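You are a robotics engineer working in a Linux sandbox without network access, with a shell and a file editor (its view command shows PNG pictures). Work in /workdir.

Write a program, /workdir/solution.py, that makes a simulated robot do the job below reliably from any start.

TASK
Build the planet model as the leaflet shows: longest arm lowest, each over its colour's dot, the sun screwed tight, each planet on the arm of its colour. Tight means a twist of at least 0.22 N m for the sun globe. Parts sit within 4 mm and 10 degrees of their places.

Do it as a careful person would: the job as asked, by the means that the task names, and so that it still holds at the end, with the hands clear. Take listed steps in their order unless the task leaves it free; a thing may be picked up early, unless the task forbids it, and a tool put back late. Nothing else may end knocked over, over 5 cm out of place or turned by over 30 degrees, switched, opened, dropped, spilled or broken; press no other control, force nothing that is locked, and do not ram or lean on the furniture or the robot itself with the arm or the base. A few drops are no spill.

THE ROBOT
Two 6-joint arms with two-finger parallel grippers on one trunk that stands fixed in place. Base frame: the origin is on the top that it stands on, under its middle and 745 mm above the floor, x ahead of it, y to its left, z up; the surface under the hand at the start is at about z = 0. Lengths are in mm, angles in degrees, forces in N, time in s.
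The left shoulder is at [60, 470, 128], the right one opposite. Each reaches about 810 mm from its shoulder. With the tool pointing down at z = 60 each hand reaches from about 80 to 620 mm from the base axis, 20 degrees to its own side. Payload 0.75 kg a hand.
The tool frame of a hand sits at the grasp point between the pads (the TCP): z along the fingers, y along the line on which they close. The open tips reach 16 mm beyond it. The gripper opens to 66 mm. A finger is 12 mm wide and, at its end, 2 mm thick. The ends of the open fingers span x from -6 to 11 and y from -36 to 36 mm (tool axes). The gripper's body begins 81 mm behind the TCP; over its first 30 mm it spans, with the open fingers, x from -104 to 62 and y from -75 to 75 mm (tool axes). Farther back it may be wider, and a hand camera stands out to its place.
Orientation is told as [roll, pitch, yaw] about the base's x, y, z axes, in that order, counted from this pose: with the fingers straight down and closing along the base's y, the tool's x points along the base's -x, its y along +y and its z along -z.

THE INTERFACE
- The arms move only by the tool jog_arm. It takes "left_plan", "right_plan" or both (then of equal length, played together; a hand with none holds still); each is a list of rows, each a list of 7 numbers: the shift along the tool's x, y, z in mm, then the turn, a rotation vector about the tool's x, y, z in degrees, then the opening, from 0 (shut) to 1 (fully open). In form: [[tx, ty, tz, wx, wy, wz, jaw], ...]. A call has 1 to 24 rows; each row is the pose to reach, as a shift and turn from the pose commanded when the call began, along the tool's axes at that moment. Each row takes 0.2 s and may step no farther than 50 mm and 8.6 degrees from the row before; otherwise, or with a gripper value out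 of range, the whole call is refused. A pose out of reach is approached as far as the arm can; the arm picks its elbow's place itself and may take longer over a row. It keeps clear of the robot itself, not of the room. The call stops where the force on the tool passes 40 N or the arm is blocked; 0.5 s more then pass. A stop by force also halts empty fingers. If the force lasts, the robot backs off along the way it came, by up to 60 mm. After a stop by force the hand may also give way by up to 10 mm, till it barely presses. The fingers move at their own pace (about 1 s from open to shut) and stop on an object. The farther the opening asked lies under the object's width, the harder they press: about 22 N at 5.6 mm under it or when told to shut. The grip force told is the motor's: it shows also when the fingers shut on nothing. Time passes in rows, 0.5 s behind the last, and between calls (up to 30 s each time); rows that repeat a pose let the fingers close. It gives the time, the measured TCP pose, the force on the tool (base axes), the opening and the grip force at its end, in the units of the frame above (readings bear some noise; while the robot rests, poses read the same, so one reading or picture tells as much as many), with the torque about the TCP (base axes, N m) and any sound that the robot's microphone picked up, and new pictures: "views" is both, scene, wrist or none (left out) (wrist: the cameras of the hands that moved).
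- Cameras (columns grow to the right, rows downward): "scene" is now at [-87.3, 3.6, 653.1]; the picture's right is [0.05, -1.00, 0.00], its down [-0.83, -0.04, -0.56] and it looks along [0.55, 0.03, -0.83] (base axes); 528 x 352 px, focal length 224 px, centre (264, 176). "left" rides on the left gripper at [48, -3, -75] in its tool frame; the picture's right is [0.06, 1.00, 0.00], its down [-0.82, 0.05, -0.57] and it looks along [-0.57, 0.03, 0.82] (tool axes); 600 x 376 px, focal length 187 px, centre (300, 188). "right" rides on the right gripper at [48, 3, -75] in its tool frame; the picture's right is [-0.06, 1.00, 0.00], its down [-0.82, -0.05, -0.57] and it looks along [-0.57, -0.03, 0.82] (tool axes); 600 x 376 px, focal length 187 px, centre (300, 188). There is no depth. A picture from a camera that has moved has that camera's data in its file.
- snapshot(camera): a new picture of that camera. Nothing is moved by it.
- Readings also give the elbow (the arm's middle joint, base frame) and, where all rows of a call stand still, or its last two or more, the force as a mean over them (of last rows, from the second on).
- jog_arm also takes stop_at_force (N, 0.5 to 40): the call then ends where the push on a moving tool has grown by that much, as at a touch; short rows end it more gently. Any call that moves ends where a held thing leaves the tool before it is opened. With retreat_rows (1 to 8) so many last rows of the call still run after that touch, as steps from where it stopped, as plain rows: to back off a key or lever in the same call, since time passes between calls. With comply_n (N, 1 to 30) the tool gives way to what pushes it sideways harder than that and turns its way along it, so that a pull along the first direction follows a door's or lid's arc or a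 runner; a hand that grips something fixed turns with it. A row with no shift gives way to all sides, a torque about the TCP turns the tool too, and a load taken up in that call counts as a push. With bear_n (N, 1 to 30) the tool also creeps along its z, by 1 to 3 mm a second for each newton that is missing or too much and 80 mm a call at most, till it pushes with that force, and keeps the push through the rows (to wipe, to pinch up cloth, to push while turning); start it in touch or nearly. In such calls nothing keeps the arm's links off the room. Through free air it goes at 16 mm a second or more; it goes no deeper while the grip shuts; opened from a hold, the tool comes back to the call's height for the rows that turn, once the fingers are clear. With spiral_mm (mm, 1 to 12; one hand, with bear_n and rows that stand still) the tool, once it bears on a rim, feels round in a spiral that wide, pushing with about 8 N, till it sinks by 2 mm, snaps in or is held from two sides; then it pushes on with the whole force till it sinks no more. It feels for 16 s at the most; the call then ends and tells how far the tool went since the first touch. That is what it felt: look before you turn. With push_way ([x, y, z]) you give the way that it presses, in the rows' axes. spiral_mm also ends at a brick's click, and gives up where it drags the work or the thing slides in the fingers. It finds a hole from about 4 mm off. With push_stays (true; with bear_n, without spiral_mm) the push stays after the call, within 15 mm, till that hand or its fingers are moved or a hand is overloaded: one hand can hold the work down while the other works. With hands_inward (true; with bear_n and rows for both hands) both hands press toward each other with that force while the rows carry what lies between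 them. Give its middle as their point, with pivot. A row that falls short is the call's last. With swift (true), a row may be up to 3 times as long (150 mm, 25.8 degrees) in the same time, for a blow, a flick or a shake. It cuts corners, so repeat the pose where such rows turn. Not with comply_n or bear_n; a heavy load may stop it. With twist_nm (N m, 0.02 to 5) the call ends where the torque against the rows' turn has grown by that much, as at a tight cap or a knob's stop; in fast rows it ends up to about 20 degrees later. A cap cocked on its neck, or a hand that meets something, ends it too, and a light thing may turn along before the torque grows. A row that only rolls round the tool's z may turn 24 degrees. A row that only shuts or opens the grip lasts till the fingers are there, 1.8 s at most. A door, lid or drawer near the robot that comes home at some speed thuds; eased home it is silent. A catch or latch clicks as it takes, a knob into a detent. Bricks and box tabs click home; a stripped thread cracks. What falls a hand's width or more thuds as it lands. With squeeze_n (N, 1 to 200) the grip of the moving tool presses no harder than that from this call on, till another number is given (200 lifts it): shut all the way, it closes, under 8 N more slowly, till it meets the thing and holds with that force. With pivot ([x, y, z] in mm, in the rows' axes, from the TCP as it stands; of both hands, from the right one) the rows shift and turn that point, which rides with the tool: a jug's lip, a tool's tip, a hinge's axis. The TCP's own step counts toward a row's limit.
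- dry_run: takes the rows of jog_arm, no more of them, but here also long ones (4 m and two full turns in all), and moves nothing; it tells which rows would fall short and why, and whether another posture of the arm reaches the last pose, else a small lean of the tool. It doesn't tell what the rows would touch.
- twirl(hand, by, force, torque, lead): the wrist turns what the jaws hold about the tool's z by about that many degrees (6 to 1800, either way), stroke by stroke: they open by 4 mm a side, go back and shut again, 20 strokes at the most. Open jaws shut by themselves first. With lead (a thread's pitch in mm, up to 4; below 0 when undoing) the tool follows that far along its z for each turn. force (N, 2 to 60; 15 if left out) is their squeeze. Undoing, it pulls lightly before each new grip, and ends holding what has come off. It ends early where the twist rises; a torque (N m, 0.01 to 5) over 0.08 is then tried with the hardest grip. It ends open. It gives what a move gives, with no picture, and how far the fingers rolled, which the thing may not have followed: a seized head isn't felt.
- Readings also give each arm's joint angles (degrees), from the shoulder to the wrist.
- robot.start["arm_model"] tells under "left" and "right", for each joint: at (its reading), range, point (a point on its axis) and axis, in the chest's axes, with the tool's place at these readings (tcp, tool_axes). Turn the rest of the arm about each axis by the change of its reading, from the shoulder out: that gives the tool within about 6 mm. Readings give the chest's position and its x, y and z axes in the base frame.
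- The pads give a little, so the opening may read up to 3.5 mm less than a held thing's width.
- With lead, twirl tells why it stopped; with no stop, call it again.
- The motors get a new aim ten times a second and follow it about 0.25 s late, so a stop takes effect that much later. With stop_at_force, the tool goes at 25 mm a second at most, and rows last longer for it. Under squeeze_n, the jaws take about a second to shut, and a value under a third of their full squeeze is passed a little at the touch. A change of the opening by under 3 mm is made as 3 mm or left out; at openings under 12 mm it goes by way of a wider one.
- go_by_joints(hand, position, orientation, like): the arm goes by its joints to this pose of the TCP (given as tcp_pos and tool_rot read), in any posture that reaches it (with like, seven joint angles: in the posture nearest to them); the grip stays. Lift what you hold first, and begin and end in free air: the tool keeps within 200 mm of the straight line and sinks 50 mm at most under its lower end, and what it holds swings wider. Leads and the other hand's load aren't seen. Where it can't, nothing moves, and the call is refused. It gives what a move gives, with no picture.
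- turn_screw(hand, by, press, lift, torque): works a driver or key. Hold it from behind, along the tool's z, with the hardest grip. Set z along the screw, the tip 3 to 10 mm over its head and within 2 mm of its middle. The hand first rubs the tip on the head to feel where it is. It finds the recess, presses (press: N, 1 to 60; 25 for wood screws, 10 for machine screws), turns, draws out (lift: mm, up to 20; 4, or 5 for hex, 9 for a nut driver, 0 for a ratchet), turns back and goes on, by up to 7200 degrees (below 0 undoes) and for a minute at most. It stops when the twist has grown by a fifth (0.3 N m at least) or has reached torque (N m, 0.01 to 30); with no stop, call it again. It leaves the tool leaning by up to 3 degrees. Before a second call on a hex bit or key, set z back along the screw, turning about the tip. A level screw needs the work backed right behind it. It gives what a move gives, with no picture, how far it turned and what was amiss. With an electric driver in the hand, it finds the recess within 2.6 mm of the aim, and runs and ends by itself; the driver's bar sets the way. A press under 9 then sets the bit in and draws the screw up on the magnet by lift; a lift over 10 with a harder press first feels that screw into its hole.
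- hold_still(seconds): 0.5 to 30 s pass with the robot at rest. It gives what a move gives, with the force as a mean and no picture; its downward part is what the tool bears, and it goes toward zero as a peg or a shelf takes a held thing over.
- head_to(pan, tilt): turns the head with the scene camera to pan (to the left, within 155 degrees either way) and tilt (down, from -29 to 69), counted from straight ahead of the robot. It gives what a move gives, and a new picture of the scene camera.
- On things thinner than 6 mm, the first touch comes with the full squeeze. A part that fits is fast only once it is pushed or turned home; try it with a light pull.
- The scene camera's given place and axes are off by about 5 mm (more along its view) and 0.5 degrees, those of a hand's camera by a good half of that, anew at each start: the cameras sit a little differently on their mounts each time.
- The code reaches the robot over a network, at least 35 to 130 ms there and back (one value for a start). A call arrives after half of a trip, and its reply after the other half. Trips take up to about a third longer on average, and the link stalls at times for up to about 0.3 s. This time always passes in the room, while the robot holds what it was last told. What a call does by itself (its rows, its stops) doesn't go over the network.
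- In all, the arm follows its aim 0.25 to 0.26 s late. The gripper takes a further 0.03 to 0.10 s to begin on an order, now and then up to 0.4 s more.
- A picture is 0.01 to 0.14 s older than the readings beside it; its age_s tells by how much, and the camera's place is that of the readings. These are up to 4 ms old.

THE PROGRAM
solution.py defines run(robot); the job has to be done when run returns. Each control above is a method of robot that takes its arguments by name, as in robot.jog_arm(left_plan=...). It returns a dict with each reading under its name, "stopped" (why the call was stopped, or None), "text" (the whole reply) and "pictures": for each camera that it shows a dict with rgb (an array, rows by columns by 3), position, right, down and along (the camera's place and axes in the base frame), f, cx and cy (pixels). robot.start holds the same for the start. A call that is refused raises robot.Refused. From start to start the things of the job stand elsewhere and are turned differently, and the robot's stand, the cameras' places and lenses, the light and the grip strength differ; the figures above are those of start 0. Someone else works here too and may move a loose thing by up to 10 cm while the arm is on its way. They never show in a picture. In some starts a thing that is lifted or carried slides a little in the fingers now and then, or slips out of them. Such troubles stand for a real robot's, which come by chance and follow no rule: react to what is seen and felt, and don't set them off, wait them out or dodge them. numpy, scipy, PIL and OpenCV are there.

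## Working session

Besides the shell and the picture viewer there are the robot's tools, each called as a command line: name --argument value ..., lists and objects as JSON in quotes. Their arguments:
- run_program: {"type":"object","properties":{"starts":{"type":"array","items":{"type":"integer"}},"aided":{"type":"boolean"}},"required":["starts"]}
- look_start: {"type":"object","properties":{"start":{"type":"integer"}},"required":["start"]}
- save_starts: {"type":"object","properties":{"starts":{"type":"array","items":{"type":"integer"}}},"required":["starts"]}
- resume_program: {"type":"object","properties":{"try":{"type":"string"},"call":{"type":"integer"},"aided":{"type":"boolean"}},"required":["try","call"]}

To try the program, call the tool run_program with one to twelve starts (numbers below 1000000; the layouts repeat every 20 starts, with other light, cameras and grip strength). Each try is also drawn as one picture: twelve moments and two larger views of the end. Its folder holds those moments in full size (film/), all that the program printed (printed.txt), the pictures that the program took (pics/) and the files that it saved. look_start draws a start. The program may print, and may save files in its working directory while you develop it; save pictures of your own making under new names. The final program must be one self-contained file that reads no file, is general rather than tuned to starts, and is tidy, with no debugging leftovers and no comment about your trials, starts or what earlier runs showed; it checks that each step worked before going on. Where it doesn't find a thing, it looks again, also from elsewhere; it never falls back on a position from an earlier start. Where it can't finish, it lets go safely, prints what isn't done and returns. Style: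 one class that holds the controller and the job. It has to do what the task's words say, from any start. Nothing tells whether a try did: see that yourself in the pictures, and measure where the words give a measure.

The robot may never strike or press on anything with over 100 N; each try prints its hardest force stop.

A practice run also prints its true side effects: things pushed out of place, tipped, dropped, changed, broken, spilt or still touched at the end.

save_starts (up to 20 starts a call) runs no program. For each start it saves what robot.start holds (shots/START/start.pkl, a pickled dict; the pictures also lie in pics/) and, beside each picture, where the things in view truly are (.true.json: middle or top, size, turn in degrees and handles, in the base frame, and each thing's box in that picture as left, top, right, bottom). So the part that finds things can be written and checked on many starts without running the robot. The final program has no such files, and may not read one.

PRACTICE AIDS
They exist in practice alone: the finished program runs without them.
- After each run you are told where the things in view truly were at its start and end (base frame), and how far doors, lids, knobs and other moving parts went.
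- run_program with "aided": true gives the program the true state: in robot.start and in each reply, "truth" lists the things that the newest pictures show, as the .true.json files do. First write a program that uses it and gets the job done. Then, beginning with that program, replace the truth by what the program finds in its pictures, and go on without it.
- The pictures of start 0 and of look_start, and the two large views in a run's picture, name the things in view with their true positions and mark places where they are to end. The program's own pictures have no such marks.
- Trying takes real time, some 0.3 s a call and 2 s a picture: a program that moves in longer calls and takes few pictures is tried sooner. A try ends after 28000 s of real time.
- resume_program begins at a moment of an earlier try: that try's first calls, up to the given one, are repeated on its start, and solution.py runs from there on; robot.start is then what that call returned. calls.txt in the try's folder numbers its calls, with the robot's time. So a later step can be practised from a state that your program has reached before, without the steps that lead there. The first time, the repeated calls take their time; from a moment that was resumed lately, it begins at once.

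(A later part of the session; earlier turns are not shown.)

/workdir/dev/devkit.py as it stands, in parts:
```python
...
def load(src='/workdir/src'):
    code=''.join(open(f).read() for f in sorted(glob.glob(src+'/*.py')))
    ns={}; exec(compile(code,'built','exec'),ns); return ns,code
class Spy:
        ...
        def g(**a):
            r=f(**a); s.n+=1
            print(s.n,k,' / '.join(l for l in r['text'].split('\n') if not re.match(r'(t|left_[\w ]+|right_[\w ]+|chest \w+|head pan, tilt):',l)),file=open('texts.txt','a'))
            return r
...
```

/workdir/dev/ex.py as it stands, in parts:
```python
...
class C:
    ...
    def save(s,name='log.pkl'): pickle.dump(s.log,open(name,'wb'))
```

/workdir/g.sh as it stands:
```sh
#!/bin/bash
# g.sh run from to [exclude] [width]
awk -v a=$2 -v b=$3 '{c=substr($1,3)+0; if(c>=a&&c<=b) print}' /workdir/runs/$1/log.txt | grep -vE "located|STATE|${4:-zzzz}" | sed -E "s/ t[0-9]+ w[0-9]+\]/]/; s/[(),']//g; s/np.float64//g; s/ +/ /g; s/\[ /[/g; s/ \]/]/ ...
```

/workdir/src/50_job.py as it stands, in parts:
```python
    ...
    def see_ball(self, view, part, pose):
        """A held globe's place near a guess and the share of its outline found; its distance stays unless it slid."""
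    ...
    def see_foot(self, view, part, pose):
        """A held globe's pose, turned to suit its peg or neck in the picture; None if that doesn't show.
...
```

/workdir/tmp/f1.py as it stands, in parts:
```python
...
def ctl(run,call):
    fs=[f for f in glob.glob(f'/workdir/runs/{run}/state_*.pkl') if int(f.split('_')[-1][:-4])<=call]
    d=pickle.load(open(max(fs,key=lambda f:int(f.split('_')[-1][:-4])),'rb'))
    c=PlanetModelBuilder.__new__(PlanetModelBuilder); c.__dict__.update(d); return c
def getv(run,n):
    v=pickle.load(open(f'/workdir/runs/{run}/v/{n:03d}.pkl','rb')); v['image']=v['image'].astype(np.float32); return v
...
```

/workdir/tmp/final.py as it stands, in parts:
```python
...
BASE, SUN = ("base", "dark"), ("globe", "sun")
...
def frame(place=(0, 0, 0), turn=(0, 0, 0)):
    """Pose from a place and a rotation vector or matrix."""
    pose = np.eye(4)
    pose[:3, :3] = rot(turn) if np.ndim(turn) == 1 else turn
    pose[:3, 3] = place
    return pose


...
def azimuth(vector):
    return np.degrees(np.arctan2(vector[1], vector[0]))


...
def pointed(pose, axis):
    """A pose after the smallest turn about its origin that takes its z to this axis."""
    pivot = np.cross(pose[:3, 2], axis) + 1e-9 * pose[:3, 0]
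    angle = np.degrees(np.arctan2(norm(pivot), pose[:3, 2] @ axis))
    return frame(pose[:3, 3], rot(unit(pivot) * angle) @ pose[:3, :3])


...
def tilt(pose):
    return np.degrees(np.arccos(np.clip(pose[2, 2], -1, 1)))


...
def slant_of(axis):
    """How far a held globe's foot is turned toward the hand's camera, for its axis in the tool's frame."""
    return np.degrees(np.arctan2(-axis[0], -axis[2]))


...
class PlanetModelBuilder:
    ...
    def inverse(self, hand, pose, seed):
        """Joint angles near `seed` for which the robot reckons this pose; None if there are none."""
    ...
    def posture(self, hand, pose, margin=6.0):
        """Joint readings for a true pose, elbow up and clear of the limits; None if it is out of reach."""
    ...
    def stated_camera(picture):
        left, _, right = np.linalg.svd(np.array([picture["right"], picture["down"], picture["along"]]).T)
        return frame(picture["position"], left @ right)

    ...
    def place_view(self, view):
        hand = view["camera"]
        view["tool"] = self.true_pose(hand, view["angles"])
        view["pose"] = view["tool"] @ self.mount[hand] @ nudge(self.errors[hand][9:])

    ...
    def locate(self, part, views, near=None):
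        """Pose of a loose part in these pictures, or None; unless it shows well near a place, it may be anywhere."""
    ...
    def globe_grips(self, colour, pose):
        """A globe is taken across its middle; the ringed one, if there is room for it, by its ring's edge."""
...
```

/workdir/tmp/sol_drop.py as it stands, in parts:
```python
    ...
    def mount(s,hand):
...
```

```bash
cd /workdir && sed -n 1,110p src/00_head.py; ls runs/070_start2046 | head; grep -n "peg\|located ('globe', 'sun')" runs/068_start2046/log.txt | grep sun | tail -20; grep -n "peg\|located ('globe', 'sun')" runs/069_start2046/log.txt | grep sun | tail
```

```text
"""Builds the planet model: eight arms on the post, the sun on top, a planet on each arm.

Lengths are in mm and angles in degrees. Poses are 4 x 4 matrices.
"""
import re
from contextlib import suppress
from itertools import product

import cv2
import numpy as np
from numpy.linalg import inv, norm
from scipy import ndimage
from scipy.optimize import least_squares
from scipy.spatial.transform import Rotation

UP = np.array([0.0, 0.0, 1.0])
# the spread of three values that a fit is to leave alone
FIXED = (0.01, 0.01, 0.01)
JOINTS = [0, 1, 3, 4, 5, 6]
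# how far each joint misses its aim when it is nudged
JOINT_SCATTER = np.array([0.06, 0.12, 0.15, 0.1, 0.12, 0.12])
SHOULDER = {"left": np.array([60.0, 470.0, 128.0]), "right": np.array([60.0, -470.0, 128.0])}
# within this distance of a shoulder or the mast, the hand may meet the robot's own body
NEAR_BODY = 215.0
# how far from a shoulder's axis the fingers have to stay
SHOULDER_ROOM = 127.0
# sections of a finger in the tool's axes: z, from x, to x, from y, to y (y from the pad outward)
FINGER = [(16, -2, 9, 0, 1.5), (-48, -26, 28, 2, 26), (-81, -21, 21, 2, 27)]
# the outline of an open finger's end as the hand's camera sees it, and the x at which the pads grip best
FINGERTIP = np.array([[-8.4, 33, -24], [-1.65, 33, 16], [8.65, 33, 16], [14.55, 39.8, -8]])
FINGERTIPS, PAD_MIDDLE = np.array([FINGERTIP, FINGERTIP[::-1] * [1, -1, 1]]), 2.0
# the gripper as boxes (from, to) in the tool's axes, mirrored in y; the first five ride with the fingers
GRIPPER = np.array([
    [[-3, 0, 8], [9.5, 4, 16]], [[-6, 0, 0], [12, 6, 8]], [[-11, 0, -16], [16, 12, 0]], [[-19, 0, -32], [22, 19, -16]],
    [[-26, 0, -81], [28, 27, -32]], [[-22, 0, -105], [22, 75, -81]], [[20, 0, -95], [62, 14, -72]],
    [[-110, 0, -135], [-20, 28, -90]], [[-42, 0, -240], [42, 42, -100]]], float)
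# turn of the view, its slant from the vertical, its distance, and the sideways tip of the hand
CALIBRATION_VIEWS = [(0, 30, 330, 0), (-55, 25, 300, 10), (-100, 15, 270, -8), (-30, 45, 330, -15),
                     (0, 15, 260, 0), (35, 45, 330, 15), (100, 15, 270, 8), (55, 25, 300, -10)]

TABLE_MIDDLE = (310.0, 20.0, 0.0)
DISC_RADIUS, DISC_TOP = 100.0, 18.0
HEX_TOP, POST_TOP = 102.0, 119.0
BOARD_TOP, HOLDER_TOP = 8.0, 22.0
# half the size of the kit's two boards, the holders on the globes' board and the hubs' places on the arms' board
BOARD = np.array([150.0, 120.0])
HOLDERS = np.array([[x, y, HOLDER_TOP] for x in (-100, 0, 100) for y in (-80, 0, 80)])
SLOTS = {"yellow": (-129, -87), "purple": (-129, -29), "orange": (-129, 29), "teal": (-129, 87),
         "blue": (129, -87), "grey": (129, -29), "red": (129, 29), "white": (129, 87)}
DOT_RADIUS = 8.8
# colour: (direction on the disc, distance of the dot from the post, colour of the dot)
DOTS = {
    "purple": (0, 86, (60, 45, 120)), "teal": (180, 86, (55, 140, 135)),
    "yellow": (120, 86, (160, 140, 50)), "orange": (300, 86, (165, 95, 45)),
    "red": (60, 86, (150, 45, 35)), "blue": (240, 86, (35, 80, 150)),
    "white": (0, 62, (170, 165, 150)), "grey": (180, 62, (100, 95, 90)),
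}

# colour: (distance from the hub to the cup, height of the cup's rim), lowest arm first
ARMS = {"purple": (156, 94.8), "teal": (140, 83.6), "yellow": (124, 72.5), "orange": (108, 61.3),
        "red": (92, 50.2), "blue": (79, 39.0), "white": (66, 27.9), "grey": (53, 16.7)}
HUB_RADIUS, HUB_HEIGHT, HUB_FLATS, BORE_RADIUS = 13.9, 11.0, 24.2, 7.08
CUP_RADIUS, CUP_HEIGHT = 5.75, 14.0
# colour: radius
GLOBES = {"purple": 13.5, "teal": 14.0, "yellow": 16.4, "orange": 19.5, "red": 8.9, "blue": 11.45, "white": 10.9,
          "grey": 7.95, "sun": 24.0}
PEG_LENGTH, NECK_LENGTH, NECK_RADIUS, RING_RADIUS = 12.0, 14.9, 11.3, 27.0
# the wrist's stroke in screwing, and the twist (N m) that the sun is tightened to
STROKE, TWIST = 280.0, 0.33
# how far from its arm's direction the hand may stand off a planet's cup, to keep clear of the sun
APPROACH = {"grey": 45, "white": 95, "blue": 105}
BASE, SUN = ("base", "dark"), ("globe", "sun")
PLANETS = [("globe", colour) for colour in reversed(ARMS)]
HANDS = {"arm": "left", "globe": "right"}
PARTS = [("arm", colour) for colour in ARMS] + [SUN] + PLANETS
# material: (hue, its spread, least saturation), with the disc's white dot as neutral
HUES = {"purple": (82, 11, 0.55), "teal": (178, 16, 0.35), "yellow": (-83.5, 5, 0.55), "orange": (-57, 8, 0.55),
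        "red": (-11, 15, 0.5), "blue": (135, 16, 0.5), "brass": (-72, 17, 0.65), "sun": (-77.5, 7, 1.45),
        "green": (180, 40, 0.4)}
RIMS = ("rim", "far rim")
# the globes that aren't of one colour, and their colours
SKINS = {"red": "mars", "blue": "earth"}
MARKINGS = {"mars": ["red", "white"], "earth": ["blue", "white", "green"]}


def rot(vector):
    """Rotation matrix of a rotation vector."""
    return cv2.Rodrigues(np.radians(np.asarray(vector, float)))[0]


def rotvec(matrix):
    """Rotation vector of a rotation matrix."""
    m = matrix[:3, :3]
    v = np.array([m[2, 1] - m[1, 2], m[0, 2] - m[2, 0], m[1, 0] - m[0, 1]]) / 2
    if np.trace(m) < -0.9:
        return np.degrees(cv2.Rodrigues(np.ascontiguousarray(m))[0].ravel())
    return np.degrees(v * np.arctan2(norm(v), (np.trace(m) - 1) / 2) / max(norm(v), 1e-12))


def frame(place=(0, 0, 0), turn=(0, 0, 0)):
    """Pose from a place and a rotation vector or matrix."""
    pose = np.eye(4)
    pose[:3, :3] = rot(turn) if np.ndim(turn) == 1 else turn
    pose[:3, 3] = place
    return pose


def nudge(six):
    return frame(six[:3], six[3:6])

calls.txt
film
film.png
pics
printed.txt
solution.py
24:[c476 v112 t836 w75] peg sun [-0.57  0.5   0.65] 0.62 7.17 0.0
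25:[c476 v112 t836 w75] located ('globe', 'sun') 0.65 0.58 [  99.74 -222.35   31.17] 0.0
27:[c479 v114 t846 w82] peg sun [-0.77  0.6   0.21] 5.09 0.05 0.0
28:[c479 v114 t846 w82] located ('globe', 'sun') 0.85 0.72 [  92.44 -223.3    23.97] 70.68
38:[c499 v118 t882 w113] peg sun [ 0.99  0.17 -0.02] 1.1 0.56 0.0
39:[c499 v118 t882 w113] located ('globe', 'sun') 0.66 0.77 [72.21 99.85 23.46] 89.02
41:[c502 v119 t888 w117] peg sun [-0.05  0.6   0.8 ] 0.64 8.76 0.0
42:[c502 v119 t888 w117] located ('globe', 'sun') 0.7 0.39 [76.56 95.27 32.76] 0.0
45:[c515 v121 t910 w138] peg sun [0.98 0.13 0.17] 1.73 24.02 0.0
46:[c515 v121 t910 w138] located ('globe', 'sun') 0.65 0.29 [87.89 72.87 48.02] 0.0
47:[c515 v121 t910 w138] peg sun [-0.78 -0.25  0.58] 1.49 0.91 0.0
48:[c515 v121 t910 w138] located ('globe', 'sun') 0.63 0.21 [55.05 96.74 24.91] 50.97
51:[c526 v127 t935 w158] peg sun [ 0.08 -0.23  0.97] 0.0 9.82 0.0
52:[c526 v127 t935 w158] located ('globe', 'sun') 0.56 0.8 [72.   91.26 33.82] 0.0
70:[c530 v128 t947 w170] peg sun [ 0.97  0.16 -0.18] 1.55 0.87 0.0
71:[c530 v128 t947 w170] located ('globe', 'sun') 0.89 0.6 [71.05 99.67 23.34] 95.84
82:[c560 v133 t1007 w221] peg sun [-0.62  0.75  0.2 ] 4.24 -0.23 0.0
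83:[c560 v133 t1007 w221] located ('globe', 'sun') 0.89 0.75 [ 139.75 -189.65   23.71] 71.51
94:[c581 v138 t1046 w252] peg sun [0.04 0.76 0.65] 2.34 -0.13 0.0
95:[c581 v138 t1046 w252] located ('globe', 'sun') 0.88 0.74 [ 139.76 -206.52   23.9 ] 60.61
1:[c610 v148 t1102 w17] peg sun [0. 0. 1.] 0.0 12.53 0.0
2:[c610 v148 t1102 w17] located ('globe', 'sun') 0.63 0.74 [  38.08 -158.3    36.53] 0.0
20:[c616 v150 t1120 w34] peg sun [0.09 0.89 0.44] 5.78 0.62 0.0
21:[c616 v150 t1120 w34] located ('globe', 'sun') 0.89 0.81 [  37.23 -156.29   24.54] 70.25
32:[c641 v155 t1158 w68] peg sun [-0.24  0.97  0.03] 3.76 -0.17 0.0
33:[c641 v155 t1158 w68] located ('globe', 'sun') 0.86 0.65 [ 139.04 -206.28   23.74] 88.46
44:[c666 v160 t1202 w103] peg sun [0.31 0.91 0.28] 6.37 -0.4 0.0
45:[c666 v160 t1202 w103] located ('globe', 'sun') 0.84 0.64 [ 137.91 -208.58   23.57] 74.3
55:[c687 v164 t1239 w135] peg sun [0. 0. 1.] 0.0 32.6 18.0
56:[c687 v164 t1239 w135] located ('globe', 'sun') 0.76 0.71 [232.3  -89.97  56.6 ] 0.0
```

```bash
cd /workdir && sed -n 172,280p src/00_head.py; cat tmp/sol_drop.py; cat tmp/sol_one.py
```

```text
def solids_of(part):
    """A part as convex solids (material, corners, radius of a ball); an earlier one hides a later one.

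    A rim is a sharp edge on a hub's top, a far rim the one that shows through its bore.
    An arm's origin is under its hub, with x toward its cup. A globe's is its centre, with its peg down.
    """
    kind, colour = part

    def rod(material, radius, low, high, x=0.0, count=24):
        return material, np.vstack([circle(radius, low, count), circle(radius, high, count)]) + [x, 0, 0], 0

    if kind == "base":
        return [("dot " + name, heading(angle) * distance + circle(DOT_RADIUS, DISC_TOP, 36), 0)
                for name, (angle, distance, _) in DOTS.items()]
    if kind == "arm":
        reach, height = ARMS[colour]
        bar = np.array([[x, y, z] for x in (10, reach + 3.7) for y in (-3.6, 3.6) for z in (0, 3)])
        bore = heading(np.arange(30, 360, 60.0)) * BORE_RADIUS
        return [("cup hole", circle(3.2, height) + [reach, 0, 0], 0),
                rod(colour, CUP_RADIUS, height - CUP_HEIGHT, height, reach), rod("brass", 2, 3, height - 13, reach, 12),
                ("rim", bore + UP * HUB_HEIGHT, 0), ("far rim", bore, 0),
                ("rim", circle(HUB_RADIUS, HUB_HEIGHT, 36), 0), rod("brass", HUB_RADIUS, 0, HUB_HEIGHT, count=36),
                (colour, bar, 0)]
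    radius = GLOBES[colour]
    ball = (SKINS.get(colour, colour), np.zeros((1, 3)), radius)
    if colour == "sun":
        return [("brass", *ball[1:]), rod("brass", NECK_RADIUS, -radius - NECK_LENGTH, 0)]
    tip = -radius - PEG_LENGTH
    peg = ("brass", np.vstack([circle(3, -radius), circle(3, tip + 1), circle(2.2, tip)]), 0)
    if colour != "yellow":
        return [ball, peg]
    dome = [circle(radius * np.cos(angle), radius * np.sin(angle), 36) for angle in np.radians(np.arange(3, 90, 8))]
    return [(colour, np.vstack(dome), 0), rod(None, RING_RADIUS, -0.8, 0.8, count=36), ball, peg]


def screens_of(part, pose):
    """A part's solids at a pose, as things that only hide others."""
    return [(None, apply(pose, corners), radius)
            for material, corners, radius in solids_of(part) if material not in RIMS]


def spheres_of(part):
    """A part as rows of spheres (x, y, z, radius), in the same frame as its solids."""
    kind, colour = part
    if kind == "base":
        groups = [(np.linspace([0, 0, 25], [0, 0, 98], 10), 7), ([[0, 0, 108], [0, 0, POST_TOP - 4.5]], 4.5)]
    elif kind == "arm":
        reach, height = ARMS[colour]
        groups = [(circle(8.5, 5.5, 6), 5.5), (np.linspace([17, 0, 0.5], [reach, 0, 0.5], reach // 7), 3.5),
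                  (np.linspace([reach, 0, 3], [reach, 0, height - 13], int(height // 7)), 3),
                  ([[reach, 0, height - 9], [reach, 0, height - 5]], 6.5)]
    else:
        radius = GLOBES[colour]
        groups = [([[0, 0, 0]], radius), (-UP * np.array([[radius + 3], [radius + 9]]), 3)]
        groups += {"yellow": [(circle(RING_RADIUS - 2.5, 0, 24), 2.5)],
                   "sun": [(circle(NECK_RADIUS - 4, 4 - radius - NECK_LENGTH, 8), 4)]}.get(colour, [])
    return np.vstack([np.c_[points, np.full(len(points), radius)] for points, radius in groups])


def placed(part, pose):
    spheres = spheres_of(part)
    return np.c_[apply(pose, spheres[:, :3]), spheres[:, 3]]


def lowest(part, pose):
    """Height of a part's lowest point."""
    return min(apply(pose, corners)[:, 2].min() - radius for _, corners, radius in solids_of(part))


def foot_of(colour):
    """The end of a globe's peg or neck, in its own frame."""
    return -UP * (GLOBES[colour] + (NECK_LENGTH if colour == "sun" else PEG_LENGTH))


def slant_of(axis):
    """How far a held globe's foot is turned toward the hand's camera, for its axis in the tool's frame."""
    return np.degrees(np.arctan2(-axis[0], -axis[2]))


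def least_slant(colour):
    """The slant from which the hand's camera sees a held globe's foot."""
    return {"sun": 19.0, "yellow": 35.0}.get(colour, 3 + 1.3 * GLOBES[colour])


def backed(tool, distance):
    return tool @ frame([0, 0, -distance])


def wrist_of(hand, tool):
    """Where the wrist is for a tool pose, counted from the shoulder."""
    return tool[:3, 3] - 200 * tool[:3, 2] - SHOULDER[hand]


def raised(pose, height):
    return frame(UP * height) @ pose


def name_of(part):
    return "the sun" if part == SUN else f"the {part[1]} {part[0]}"


class Trouble(Exception):
    """A step could not be done."""


class PlanetModelBuilder:
    """The controller of both arms and the job that it does."""

import sys; sys.path.insert(0,'/workdir/dev')
import devkit; ns,_=devkit.load(); globals().update(ns)
SEED=2; COUNT={'sun':1}
def run(robot):
    c=devkit.auto(PlanetModelBuilder,robot); rng=np.random.default_rng(SEED); left={p:COUNT.get(p[1],1) for p in PARTS}; orig=type(c).mount_globe
    def mount(s,hand):
        part,grip=s.held[hand]
        if left[part]<=0: return orig(s,hand)
        left[part]-=1
        pose=s.mounting(hand,part,grip,s.opening(hand))
        for _ in range(50):
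            shift=np.r_[rng.uniform(-40,40),rng.uniform(-120,0),55]; tool=frame(shift)@pose@inv(grip)
            if s.posture(hand,tool) is not None and s.room(hand,tool,s.obstacles())>10: break
        s.travel(hand,tool); s.grip(hand,s.opening(hand)+10); s.note('DROP',part,(tool@grip)[:3,3]); s.unhold(hand); s.failures=0
        raise Trouble('dropped on purpose')
    type(c).mount_globe=mount
    devkit.guarded(c,c.build)
import sys; sys.path.insert(0,'/workdir/dev')
import devkit; ns,_=devkit.load(); globals().update(ns)
def run(robot):
    c=devkit.auto(PlanetModelBuilder,robot)
    devkit.guarded(c,lambda:c.install(next(p for p in PARTS if not c.done(p))))
```

```bash
cd /workdir && grep -n "def view" -A28 src/20_camera.py; grep -n "def true_pose" -A16 src/10_motion.py; grep -n "def posture" -A32 src/10_motion.py; grep -n "def forward" -A14 src/10_motion.py; grep -n "def tool\b" -A4 src/10_motion.py;  grep -n "def joints" -A4 src/10_motion.py; sed -n 560,575p runs/070_start2046/calls.txt | cut -c1-200; ls runs/070_start2046/pics | grep png | tr '\n' ' ' | cut -c1500-3000; cat runs/070_start2046/pics/$(ls runs/070_start2046/pics | grep json | tail -1)
```

```text
8:    def view(self, camera):
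9-        """The newest picture of a camera, with the joint readings that go with it."""
10-        picture = self.reading["pictures"][camera]
11-        view = {"camera": camera, "image": picture["rgb"].astype(np.float32), "f": picture["f"],
12-                "middle": np.array([picture["cx"], picture["cy"]]) - 0.5, "pose": self.stated_camera(picture)}
13-        if camera != "scene":
14-            view["angles"] = self.inverse(camera, view["pose"] @ inv(self.mount[camera]), self.joints(camera))
15-            view["width"] = self.opening(camera)
16-            self.place_view(view)
17-        return view
18-
19-    def place_view(self, view):
20-        hand = view["camera"]
21-        view["tool"] = self.true_pose(hand, view["angles"])
22-        view["pose"] = view["tool"] @ self.mount[hand] @ nudge(self.errors[hand][9:])
23-
24-    def look(self, camera):
25-        self.reading = {**self.reading, **self.robot.snapshot(camera=camera)}
26-        return self.view(camera)
27-
28-    @staticmethod
29-    def project(view, points):
30-        local = (np.asarray(points) - view["pose"][:3, 3]) @ view["pose"][:3, :3]
31-        return local[..., :2] / np.maximum(local[..., 2:], 1.0) * view["f"] + view["middle"]
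32-
33-    @staticmethod
34-    def sample(image, pixels):
35-        """Values of a picture at sub-pixel places; NaN outside it."""
36-        flat = pixels.reshape(-1, 2)[:, ::-1].T
56:    def true_pose(self, hand, angles, errors=None):
57-        """Where the tool truly is at these joint readings."""
58-        errors = self.errors[hand] if errors is None else errors
59-        return frame(errors[6:9]) @ self.forward(hand, angles + errors[:6])
60-
61-    def true_angles(self, hand, pose, seed):
62-        """Joint readings near `seed` at which the tool truly has this pose, or None."""
63-        errors = self.errors[hand]
64-        angles = self.inverse(hand, frame(-errors[6:9]) @ pose, seed + errors[:6])
65-        return None if angles is None else angles - errors[:6]
66-
67-    def posture(self, hand, pose, margin=6.0):
68-        """Joint readings for a true pose, elbow up and clear of the limits; None if it is out of reach."""
69-        wrist = wrist_of(hand, pose)
70-        if not (100 < norm(wrist[:2]) and norm(wrist) < 601 - 2 * margin):
71-            return None
72-        axes, limits = self.chain[hand][2], self.chain[hand][4]
67:    def posture(self, hand, pose, margin=6.0):
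68-        """Joint readings for a true pose, elbow up and clear of the limits; None if it is out of reach."""
69-        wrist = wrist_of(hand, pose)
70-        if not (100 < norm(wrist[:2]) and norm(wrist) < 601 - 2 * margin):
71-            return None
72-        axes, limits = self.chain[hand][2], self.chain[hand][4]
73-        seed = np.array([azimuth(wrist) * axes[0, 2], 0, 90, 0, 80, 0])
74-        straight, jacobian = self.forward(hand, seed, True)
75-        left = straight[:3, :3].T @ pose[:3, :3]
76-        seed[5] = azimuth([left[0, 0] + left[1, 1], left[1, 0] - left[0, 1]]) * (jacobian[3:, 5] @ straight[:3, 2])
77-        angles = self.true_angles(hand, pose, seed)
78-        if angles is None:
79-            return None
80-        angles = wrap(angles)
81-        inside = (angles > limits[:, 0] + margin) & (angles < limits[:, 1] - margin)
82-        return angles if inside.all() and angles[4] > 12 and abs(angles[3]) < 75 else None
83-
84-    def needed_posture(self, hand, pose, margin=1.0):
85-        """Joint readings for a pose that the hand has to reach."""
86-        angles = self.posture(hand, pose, margin)
87-        if angles is None:
88-            raise Trouble(f"the {hand} hand can't reach {np.round(pose[:3, 3])}")
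89-        return angles
90-
91-    def joints(self, hand):
92-        """Joint readings, refined by the finer reading of the tool's pose."""
93-        roll, pitch, yaw = self.reading[hand + "_tool_rot"]
94-        turn = rot([0, 0, yaw]) @ rot([0, pitch, 0]) @ rot([roll, 0, 0]) @ tool_turn(0, 0)
95-        coarse = np.array(self.reading[hand + "_joint angles"])[JOINTS]
96-        fine = self.inverse(hand, frame(self.reading[hand + "_tcp_pos"], turn), coarse)
97-        return coarse if fine is None else fine
98-
99-    def tool(self, hand):
30:    def forward(self, hand, angles, jacobian=False):
31-        """Tool pose as the robot reckons it and, if asked, its change per degree of each joint."""
32-        rest, points, axes, tool, _ = self.chain[hand]
33-        pose, lines = np.eye(4), []
34-        for point, axis, angle in zip(points, axes, angles - rest):
35-            lines.append((pose[:3, :3] @ point + pose[:3, 3], pose[:3, :3] @ axis))
36-            turn = rot(axis * angle)
37-            pose = pose @ frame(point - turn @ point, turn)
38-        pose = pose @ tool
39-        if not jacobian:
40-            return pose
41-        points, axes = np.array(lines).transpose(1, 0, 2)
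42-        return pose, np.vstack([np.radians(np.cross(axes, pose[:3, 3] - points)).T, axes.T])
43-
44-    def inverse(self, hand, pose, seed):
99:    def tool(self, hand):
100-        return self.true_pose(hand, self.joints(hand))
101-
102-    def opening(self, hand):
103-        return self.reading[hand + "_gripper_width"]
91:    def joints(self, hand):
92-        """Joint readings, refined by the finer reading of the tool's pose."""
93-        roll, pitch, yaw = self.reading[hand + "_tool_rot"]
94-        turn = rot([0, 0, yaw]) @ rot([0, pitch, 0]) @ rot([roll, 0, 0]) @ tool_turn(0, 0)
95-        coarse = np.array(self.reading[hand + "_joint angles"])[JOINTS]
560 998.5 s jog_arm
561 999.2 s jog_arm
562 1000.7 s jog_arm
563 1003.0 s jog_arm
564 1004.2 s jog_arm
565 1004.3 s snapshot
566 1006.4 s jog_arm
567 1009.0 s jog_arm
568 1010.6 s jog_arm
569 1012.4 s jog_arm
570 1013.6 s jog_arm
571 1014.7 s jog_arm
572 1016.9 s jog_arm
573 1018.1 s jog_arm
574 1020.0 s jog_arm
575 1024.8 s jog_arm
01_right.png 508_right.png 509_right.png 517_right.png 518_right.png 520_right.png 530_right.png 531_right.png 539_right.png 540_right.png 542_right.png 552_right.png 553_right.png 562_right.png 563_right.png 565_right.png 573_right.png 574_right.png 583_right.png 584_right.png 586_right.png 595_right.png 596_right.png 604_right.png 605_right.png 608_right.png 618_right.png 619_right.png 627_right.png 628_right.png 630_right.png 640_right.png 641_right.png 650_right.png 651_right.png 653_right.png 663_right.png 664_right.png 672_right.png 673_right.png 676_right.png 683_right.png 684_right.png 692_right.png 693_right.png 695_right.png 705_right.png 706_right.png 715_right.png 716_right.png 718_right.png 730_right.png 731_right.png 739_right.png 740_right.png 742_right.png 751_right.png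 752_right.png 760_right.png 761_right.png 763_right.png 774_right.png 775_right.png 
{"position": [145.6, -236.6, 144.0], "right": [-0.9921, -0.1242, -0.0173], "down": [-0.0965, 0.6684, 0.7375], "along": [-0.0801, 0.7334, -0.675], "f": 187.2, "cx": 300.0, "cy": 188.0, "age_s": 0.105}
```

```bash
cd /workdir && cat > tmp/f2.py <<'E'
import sys; sys.path.insert(0,'/workdir/tmp')
from f1 import *
import f1; globals().update(f1.ns)
def picv(c,run,n,hand='right',width=66):
    j=json.load(open(f'/workdir/runs/{run}/pics/{n:03d}_{hand}.json')); im=np.float32(Image.open(f'/workdir/runs/{run}/pics/{n:03d}_{hand}.png').convert('RGB'))
    v={'camera':hand,'image':im,'f':j['f'],'middle':np.array([j['cx'],j['cy']])-.5,'pose':c.stated_camera(j),'width':width}
    t=v['pose']@inv(c.mount[hand]); seed=c.posture(hand,t,-20)
    v['angles']=c.inverse(hand,t,seed); c.place_view(v); return v
if __name__=='__main__':
    c=ctl('064_start2046',440); c.note=lambda *a:None; run='070_start2046'
    ns_=sorted(int(f.split('/')[-1].split('_')[0]) for f in glob.glob(f'runs/{run}/pics/*_right.png'))
    print([n for n in ns_ if 380<n<520])
    for a in (495,517,539,562,583,604,627,650,672,692,715,739,760):
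        if a not in ns_: continue
        vs=[picv(c,run,n) for n in (a,a+1)]
        p=c.locate(SUN,vs,np.array([138,-207,24.]))
        nx=[n for n in ns_ if n>a+1][:2]; t=picv(c,run,nx[0])['tool']
        print(a,p[:3,3].round(1),round(tilt(p),1),round(azimuth(p[:3,2])),'grip slant',round(slant_of(p[:3,2]@t[:3,:3])),'direct grips',sum(g[3] for g in c.globe_grips('sun',p)))
E
python tmp/f2.py
```

```text
[451, 452, 456, 467, 468, 476, 477, 480, 488, 489, 497, 498, 501, 508, 509, 517, 518]
517 [ 142.2 -174.3   23.7] 82.8 99 grip slant 83 direct grips 0
539 [ 139.5 -173.    23.5] 82.1 100 grip slant 83 direct grips 0
562 [ 140.2 -174.7   23.7] 80.6 99 grip slant 81 direct grips 0
583 [ 139.7 -205.1   23.9] 73.8 65 grip slant 74 direct grips 3
604 [ 140.4 -172.9   23.6] 71.8 109 grip slant 72 direct grips 3
627 [ 139.6 -173.9   23.2] 80.7 101 grip slant 81 direct grips 0
650 [ 139.8 -174.1   24.1] 79.5 98 grip slant 80 direct grips 0
672 [ 138.6 -174.4   23.5] 81.0 99 grip slant 82 direct grips 0
692 [ 139.4 -172.4   23.8] 82.6 99 grip slant 83 direct grips 0
715 [ 140.  -175.3   23.7] 81.8 98 grip slant 82 direct grips 0Traceback (most recent call last):
  File "/workdir/tmp/f2.py", line 18, in <module>
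    print(a,p[:3,3].round(1),round(tilt(p),1),round(azimuth(p[:3,2])),'grip slant',round(slant_of(p[:3,2]@t[:3,:3])),'direct grips',sum(g[3] for g in c.globe_grips('sun',p)))
            ~^^^^^^
TypeError: 'NoneType' object is not subscriptable
```

```bash
cd /workdir && cat > tmp/f3.py <<'E'
import sys; sys.path.insert(0,'/workdir/tmp')
from f2 import *
import f1; globals().update(f1.ns)
import re
for run in ('068_start2046','069_start2046'):
    last=None
    for l in open(f'runs/{run}/log.txt'):
        m=re.match(r"\[c(\d+) v(\d+).*\] pick \('globe', '(\w+)'\)(.*)",l)
        if m:
            v=getv(run,int(m[2])); nm={'sun':'sun','grey':'mercury','white':'venus','blue':'earth','red':'mars','orange':'jupiter','yellow':'saturn','teal':'uranus','purple':'neptune'}[m[3]]
            print(m[1],m[2],m[3],m[4].split()[-1],[{k:x for k,x in t.items() if k not in('box','name')} for t in v['truth'] or [] if nm in t['name'].lower() and 'arm' not in t['name']])
E
python tmp/f3.py | cut -c1-260
```

```text
430 104 sun 79.44 []
455 109 sun 72.33 []
482 115 sun 70.68 []
535 129 sun 95.84 []
562 134 sun 71.51 []
584 139 sun 60.61 []
621 151 sun 70.25 []
643 156 sun 88.46 []
668 161 sun 74.3 []
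690 165 sun 0.0 []
806 182 grey 0.0 []
841 191 orange 0.0 [{'centre': [354.0, -139.0, 26.0], 'size': [39.0, 37.0, 51.0], 'yaw': 11.0, 'tilt': 0, 'foot_top_z': [0.0, 51.0]}]
865 196 grey 72.21 []
891 201 grey 81.82 []
914 206 grey 75.98 []
948 214 white 0.0 [{'centre': [200.0, -302.0, 25.0], 'size': [22.0, 21.0, 34.0], 'yaw': -77.0, 'tilt': 0, 'foot_top_z': [8.0, 42.0]}]
979 220 white 0.0 [{'centre': [199.0, -3.0, 35.0], 'size': [22.0, 21.0, 34.0], 'yaw': -50.0, 'tilt': 0, 'foot_top_z': [18.0, 52.0]}]
1003 225 white 70.89 [{'centre': [386.0, 232.0, 8.0], 'size': [22.0, 21.0, 34.0], 'yaw': -146.0, 'tilt': 70, 'foot_top_z': [-11.0, 28.0]}]
1083 237 blue 0.0 [{'centre': [323.0, -326.0, 25.0], 'size': [23.0, 22.0, 35.0], 'yaw': -22.0, 'tilt': 0, 'foot_top_z': [8.0, 43.0]}]
1105 243 blue 109.9 [{'centre': [324.0, -131.0, 13.0], 'size': [23.0, 22.0, 35.0], 'yaw': -103.0, 'tilt': 114, 'foot_top_z': [-4.0, 30.0]}]
1130 248 blue 115.55 [{'centre': [413.0, -412.0, 13.0], 'size': [23.0, 22.0, 35.0], 'yaw': 18.0, 'tilt': 114, 'foot_top_z': [-4.0, 30.0]}]
1154 253 blue 65.28 [{'centre': [412.0, -419.0, 9.0], 'size': [23.0, 22.0, 35.0], 'yaw': 149.0, 'tilt': 69, 'foot_top_z': [-8.0, 25.0]}]
1208 263 red 0.0 [{'centre': [284.0, -208.0, 23.0], 'size': [18.0, 17.0, 30.0], 'yaw': 154.0, 'tilt': 0, 'foot_top_z': [8.0, 38.0]}]
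1233 267 red 65.04 [{'centre': [157.0, -81.0, 7.0], 'size': [18.0, 17.0, 30.0], 'yaw': 127.0, 'tilt': 74, 'foot_top_z': [-9.0, 23.0]}]
1256 272 red 61.3 [{'centre': [413.0, -420.0, 7.0], 'size': [18.0, 17.0, 30.0], 'yaw': 161.0, 'tilt': 74, 'foot_top_z': [-9.0, 23.0]}]
1305 280 orange 62.16 [{'centre': [136.0, -211.0, 16.0], 'size': [39.0, 37.0, 51.0], 'yaw': 22.0, 'tilt': 66, 'foot_top_z': [-19.0, 51.0]}]
1378 304 orange 64.0 [{'centre': [124.0, 105.0, 16.0], 'size': [39.0, 37.0, 51.0], 'yaw': 27.0, 'tilt': 66, 'foot_top_z': [-12.0, 44.0]}]
1400 309 orange 66.04 [{'centre': [385.0, 195.0, 16.0], 'size': [39.0, 37.0, 51.0], 'yaw': 50.0, 'tilt': 66, 'foot_top_z': [-12.0, 44.0]}]
1464 321 yellow 0.0 [{'centre': [340.0, -265.0, 33.0], 'size': [54.0, 54.0, 45.0], 'yaw': 180.0, 'tilt': 0, 'foot_top_z': [10.0, 55.0]}]
1486 325 yellow 57.72 [{'centre': [263.0, -150.0, 21.0], 'size': [54.0, 54.0, 45.0], 'yaw': -36.0, 'tilt': 61, 'foot_top_z': [-23.0, 65.0]}]
1507 330 yellow 78.64 [{'centre': [134.0, -204.0, 27.0], 'size': [54.0, 54.0, 45.0], 'yaw': 9.0, 'tilt': 90, 'foot_top_z': [-11.0, 64.0]}]
1582 346 teal 0.0 [{'centre': [236.0, -381.0, 28.0], 'size': [28.0, 26.0, 40.0], 'yaw': 59.0, 'tilt': 0, 'foot_top_z': [8.0, 48.0]}]
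1604 352 teal 65.52 [{'centre': [492.0, -82.0, 10.0], 'size': [28.0, 26.0, 40.0], 'yaw': -123.0, 'tilt': 66, 'foot_top_z': [-10.0, 30.0]}]
1629 357 teal 61.38 [{'centre': [138.0, -191.0, 10.0], 'size': [28.0, 26.0, 40.0], 'yaw': 21.0, 'tilt': 66, 'foot_top_z': [-10.0, 30.0]}]
1683 369 purple 0.0 [{'centre': [473.0, -202.0, 27.0], 'size': [27.0, 25.0, 39.0], 'yaw': -146.0, 'tilt': 0, 'foot_top_z': [8.0, 47.0]}]
1719 375 purple 68.0 [{'centre': [72.0, -81.0, 10.0], 'size': [27.0, 25.0, 39.0], 'yaw': 73.0, 'tilt': 66, 'foot_top_z': [-14.0, 34.0]}]
```

```bash
cd /workdir && python - <<'E'
from PIL import Image
ims=[Image.open(f'runs/070_start2046/pics/{n}_right.png').crop((200,70,400,250)).resize((500,450),Image.LANCZOS) for n in (517,518,520)]
ims+=[Image.open(f'runs/070_start2046/pics/{n}_right.png').crop((170,50,430,284)).resize((500,450),Image.LANCZOS) for n in (452,467,530)]
o=Image.new('RGB',(1500,900))
for i,m in enumerate(ims): o.paste(m,(i%3*500,i//3*450))
o.save('tmp/out.png')
E
```

```text
(no output)
```

View /workdir/tmp/out.png

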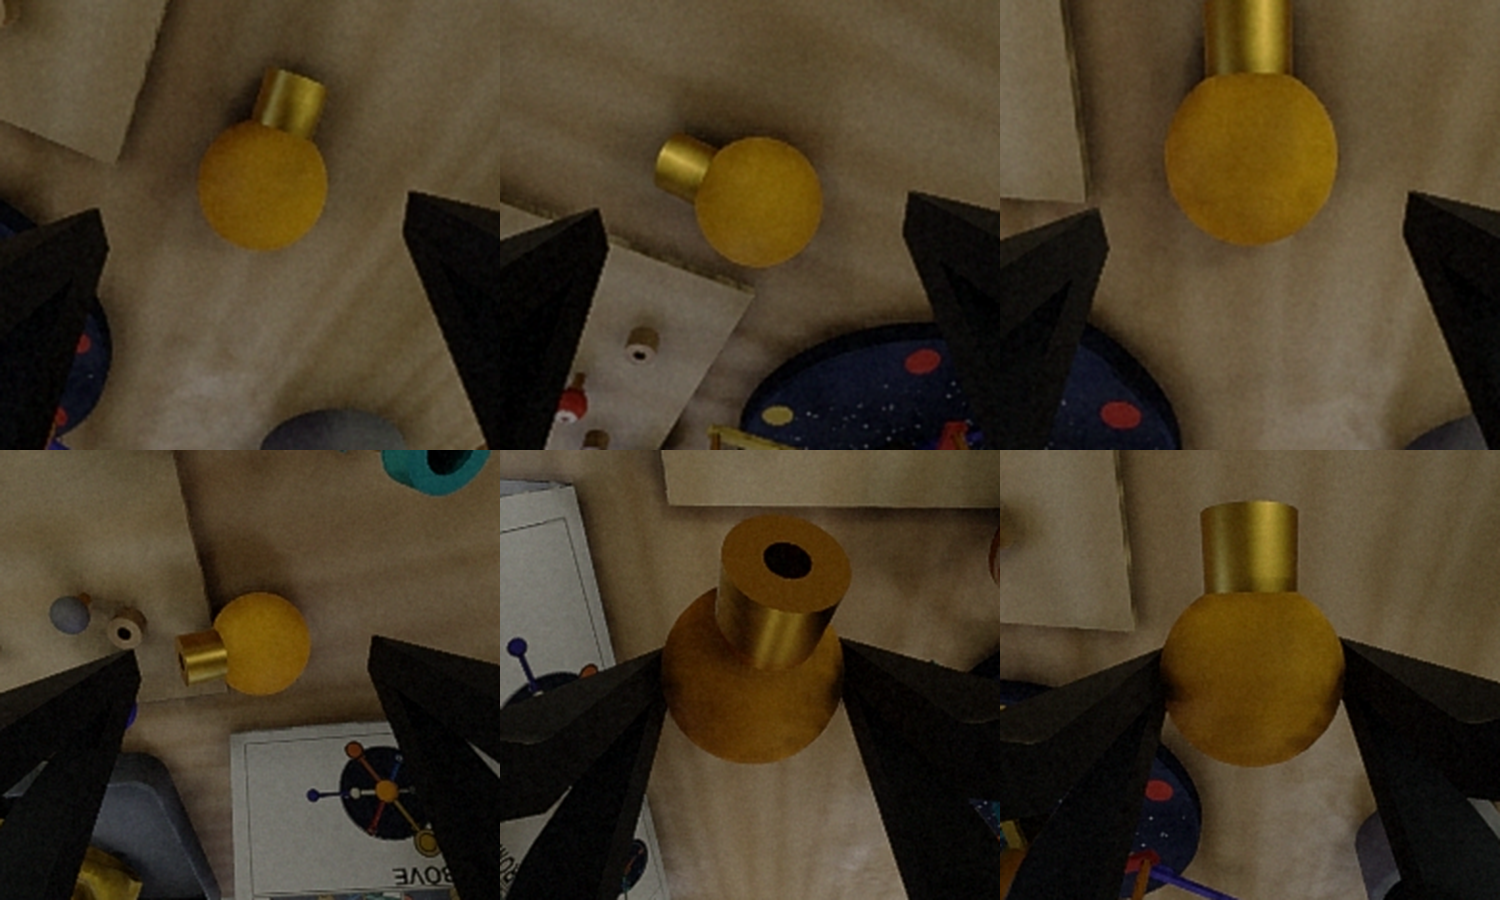

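```bash
cd /workdir && cat > tmp/f4.py <<'E'
import sys; sys.path.insert(0,'/workdir/tmp')
from f2 import *
import os
for run in sorted(os.listdir('runs')):
    if run<'064' or not os.path.exists(f'runs/{run}/v'): continue
    seen=None
    for f in sorted(glob.glob(f'runs/{run}/v/*.pkl')):
        v=pickle.load(open(f,'rb'))
        for t in v['truth'] or []:
            if 'sun' in t['name'].lower() and t.get('tilt',0)>20 and t['centre'][2]<40:
                k=(t['tilt'],t['centre'])
                if k!=seen: print(run,v['n'],v['call'],k)
                seen=k
E
python tmp/f4.py; cat > tmp/f5.py <<'E'
import sys; sys.path.insert(0,'/workdir/tmp')
from f2 import *
import f1; globals().update(f1.ns)
c=ctl('064_start2046',440); c.note=lambda *a:None; run='070_start2046'
for n in (467,488,508,530,552,573,595,618,640):
    v=picv(c,run,n,width=47); pose=v['tool']@frame([1.7,0,6.7]); pose,s=c.see_ball(v,SUN,pose)
    pose=pointed(pose,v['tool'][:3,:3]@-np.array([np.sin(1.4),0,np.cos(1.4)])); p=c.see_foot(v,SUN,pose)
    print(n,round(s,2),None if p is None else (round(slant_of(p[:3,2]@v['tool'][:3,:3])),round(tilt(p))),v['tool'][:3,2].round(2))
E
python tmp/f5.py
```

```text
064_start2046 36 88 (114, [454.0, -129.0, 25.0])
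467 0.66 (121, 114) [ 0.01  0.11 -0.99]
488 0.72 (80, 80) [ 0.    0.01 -1.  ]
508 0.72 (76, 76) [-0. -0. -1.]
530 0.73 (78, 77) [ 0.    0.01 -1.  ]
552 0.73 (77, 77) [ 0.  0. -1.]
573 0.71 (77, 76) [ 0.    0.02 -1.  ]
595 0.66 (77, 77) [ 0.01  0.01 -1.  ]
618 0.72 (79, 79) [ 0.    0.01 -1.  ]
640 0.72 (77, 77) [ 0.  0. -1.]
```

```bash
cd /workdir && cp -r src tmp/src_070 && grep -n "def __init__" -A26 src/10_motion.py; grep -n "failed_grips\|foot_shows" src/*.py; ./g.sh 064_start2046 415 470 "zzz" 150 | head -30
```

```text
1:    def __init__(self, robot):
2-        self.robot = robot
3-        self.reading = robot.start
4-        self.chain, self.mount, self.first_angles, self.errors, self.white = {}, {}, {}, {}, {}
5-        self.command, self.jaw, self.drag = {}, {}, {}
6-        self.base, self.lost_base, self.leeway = None, False, 24.0
7-        # loose parts in the room's frame, mounted parts in the base's frame, each hand's part in its tool's frame
8-        self.loose, self.mounted, self.held = {}, {}, {}
9-        self.boards, self.failed_grips, self.trouble, self.failures = {}, [], None, 0
10-        self.ready, self.tight = False, False
11-        # how many pictures in a row have failed to show the held part well
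12-        self.unseen = 0
13-        for hand in SHOULDER:
14-            model = robot.start["arm_model"][hand]
15-            chest = np.array([0.0, 0.0, SHOULDER[hand][2]])
16-            axes = unit(np.array(model["axis"])[JOINTS])
17-            left, _, right = np.linalg.svd(np.array(model["tool_axes"]).T)
18-            tool = frame(model["tcp"] + chest, left @ right)
19-            self.chain[hand] = (np.array(model["at"])[JOINTS], np.array(model["point"])[JOINTS] + chest,
20-                                axes, tool, np.array(model["range"])[JOINTS])
21-            self.mount[hand] = inv(tool) @ self.stated_camera(robot.start["pictures"][hand])
22-            # the joints' offsets (6), the arm's shift (3) and the camera's offset on its mount (6)
23-            self.errors[hand] = np.zeros(15)
24-            self.first_angles[hand] = self.command[hand] = self.joints(hand)
25-            self.jaw[hand] = 1.0
26-            self.drag[hand] = np.zeros((2, 6))
27-
src/10_motion.py:9:        self.boards, self.failed_grips, self.trouble, self.failures = {}, [], None, 0
src/40_plan.py:147:                direct = self.foot_shows(colour, axis, 2.0) and not awkward
src/40_plan.py:152:    def foot_shows(colour, axis, margin=0.0):
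src/40_plan.py:169:                12 for other, failed in self.failed_grips if other == part and norm(rotvec(inv(failed) @ tool)) < 25)
src/50_job.py:121:        self.failed_grips.append((part, tool))
src/50_job.py:142:        self.failed_grips.pop()
src/50_job.py:264:        if part[0] == "globe" and self.unseen > 1 and self.foot_shows(part[1], grip[:3, 2]):
src/80_main.py:62:            fit = self.foot_shows(part[1], grip[:3, 2]) and (part[1] != "yellow" or width > 2 * RING_RADIUS - 8)
[c416 v100] base 0.85 [251.35 -4.43 0.04] 152.65 0.02
[c416 v100] held arm grey [0.81 0.04 19.02] [-0.07 0. -1.] -151.19 0.58 23.5 0
[c416 v100] aim [0.43 0.02 96.81] [0.36 -0.04 -0.35]
[c417 v100] down [0.61 0.35 1.41] [6.8 -18.6 0.7]
[c418 v100] down [0.49 0.1 -0.77] [1.3 -5.9 8.0]
[c419 v100] down [0.49 0.1 -0.77] [-1.5 2.4 6.7]
[c423 v101] mounted arm grey [-0.19 -0.31 -0.18] [0.38 1.6 -0.86] 0.74
[c427 v103] peg sun [0.01 0.98 0.21] 5.36 -2.46 0.0
[c429 v104] pick globe sun [459.67 -122.64 21.58] [459.71 -122.49 21.31] [459.7 -122.61 21.51] 0.56 79.48
[c436 v104] at grip [-0.54 -0.75 -0.34]
[c437 v104] gripped globe sun 46.2 48.0 25.0
[c440 v105] foot True 0.3
[c440 v105] held globe sun [1.46 0. 6.66] [-1. -0. -0.08] -90.01 0.63 46.2 1
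[c442 v106] foot True 0.3
[c442 v106] held globe sun [1.46 0. 6.66] [-1. -0. -0.08] -90.01 0.65 46.2 2
[c445 v106] put down globe sun [139.36 -208.66 23.73] 65.49
[c451 v108] peg sun [-0.11 0.99 0.04] 5.58 -0.44 0.0
[c453 v109] pick globe sun [139.64 -224.24 23.52] [139.4 -224.24 23.77] [139.49 -224.24 23.73] 0.71 91.19
[c460 v109] at grip [-0.28 -0.47 -0.73]
[c461 v109] gripped globe sun 46.4 48.0 24.7
[c464 v110] foot True 0.51
[c464 v110] held globe sun [1.9 -0.04 6.37] [-1. -0.07 0.01] -86.15 0.72 46.4 0
[c465 v111] foot False 0.5
[c465 v111] held globe sun [1.85 -0.05 6.35] [-1. -0.07 0.01] -86.26 0.71 46.4 0
[c468 v111] put down globe sun [138.1 -207.12 24.62] 65.54
```

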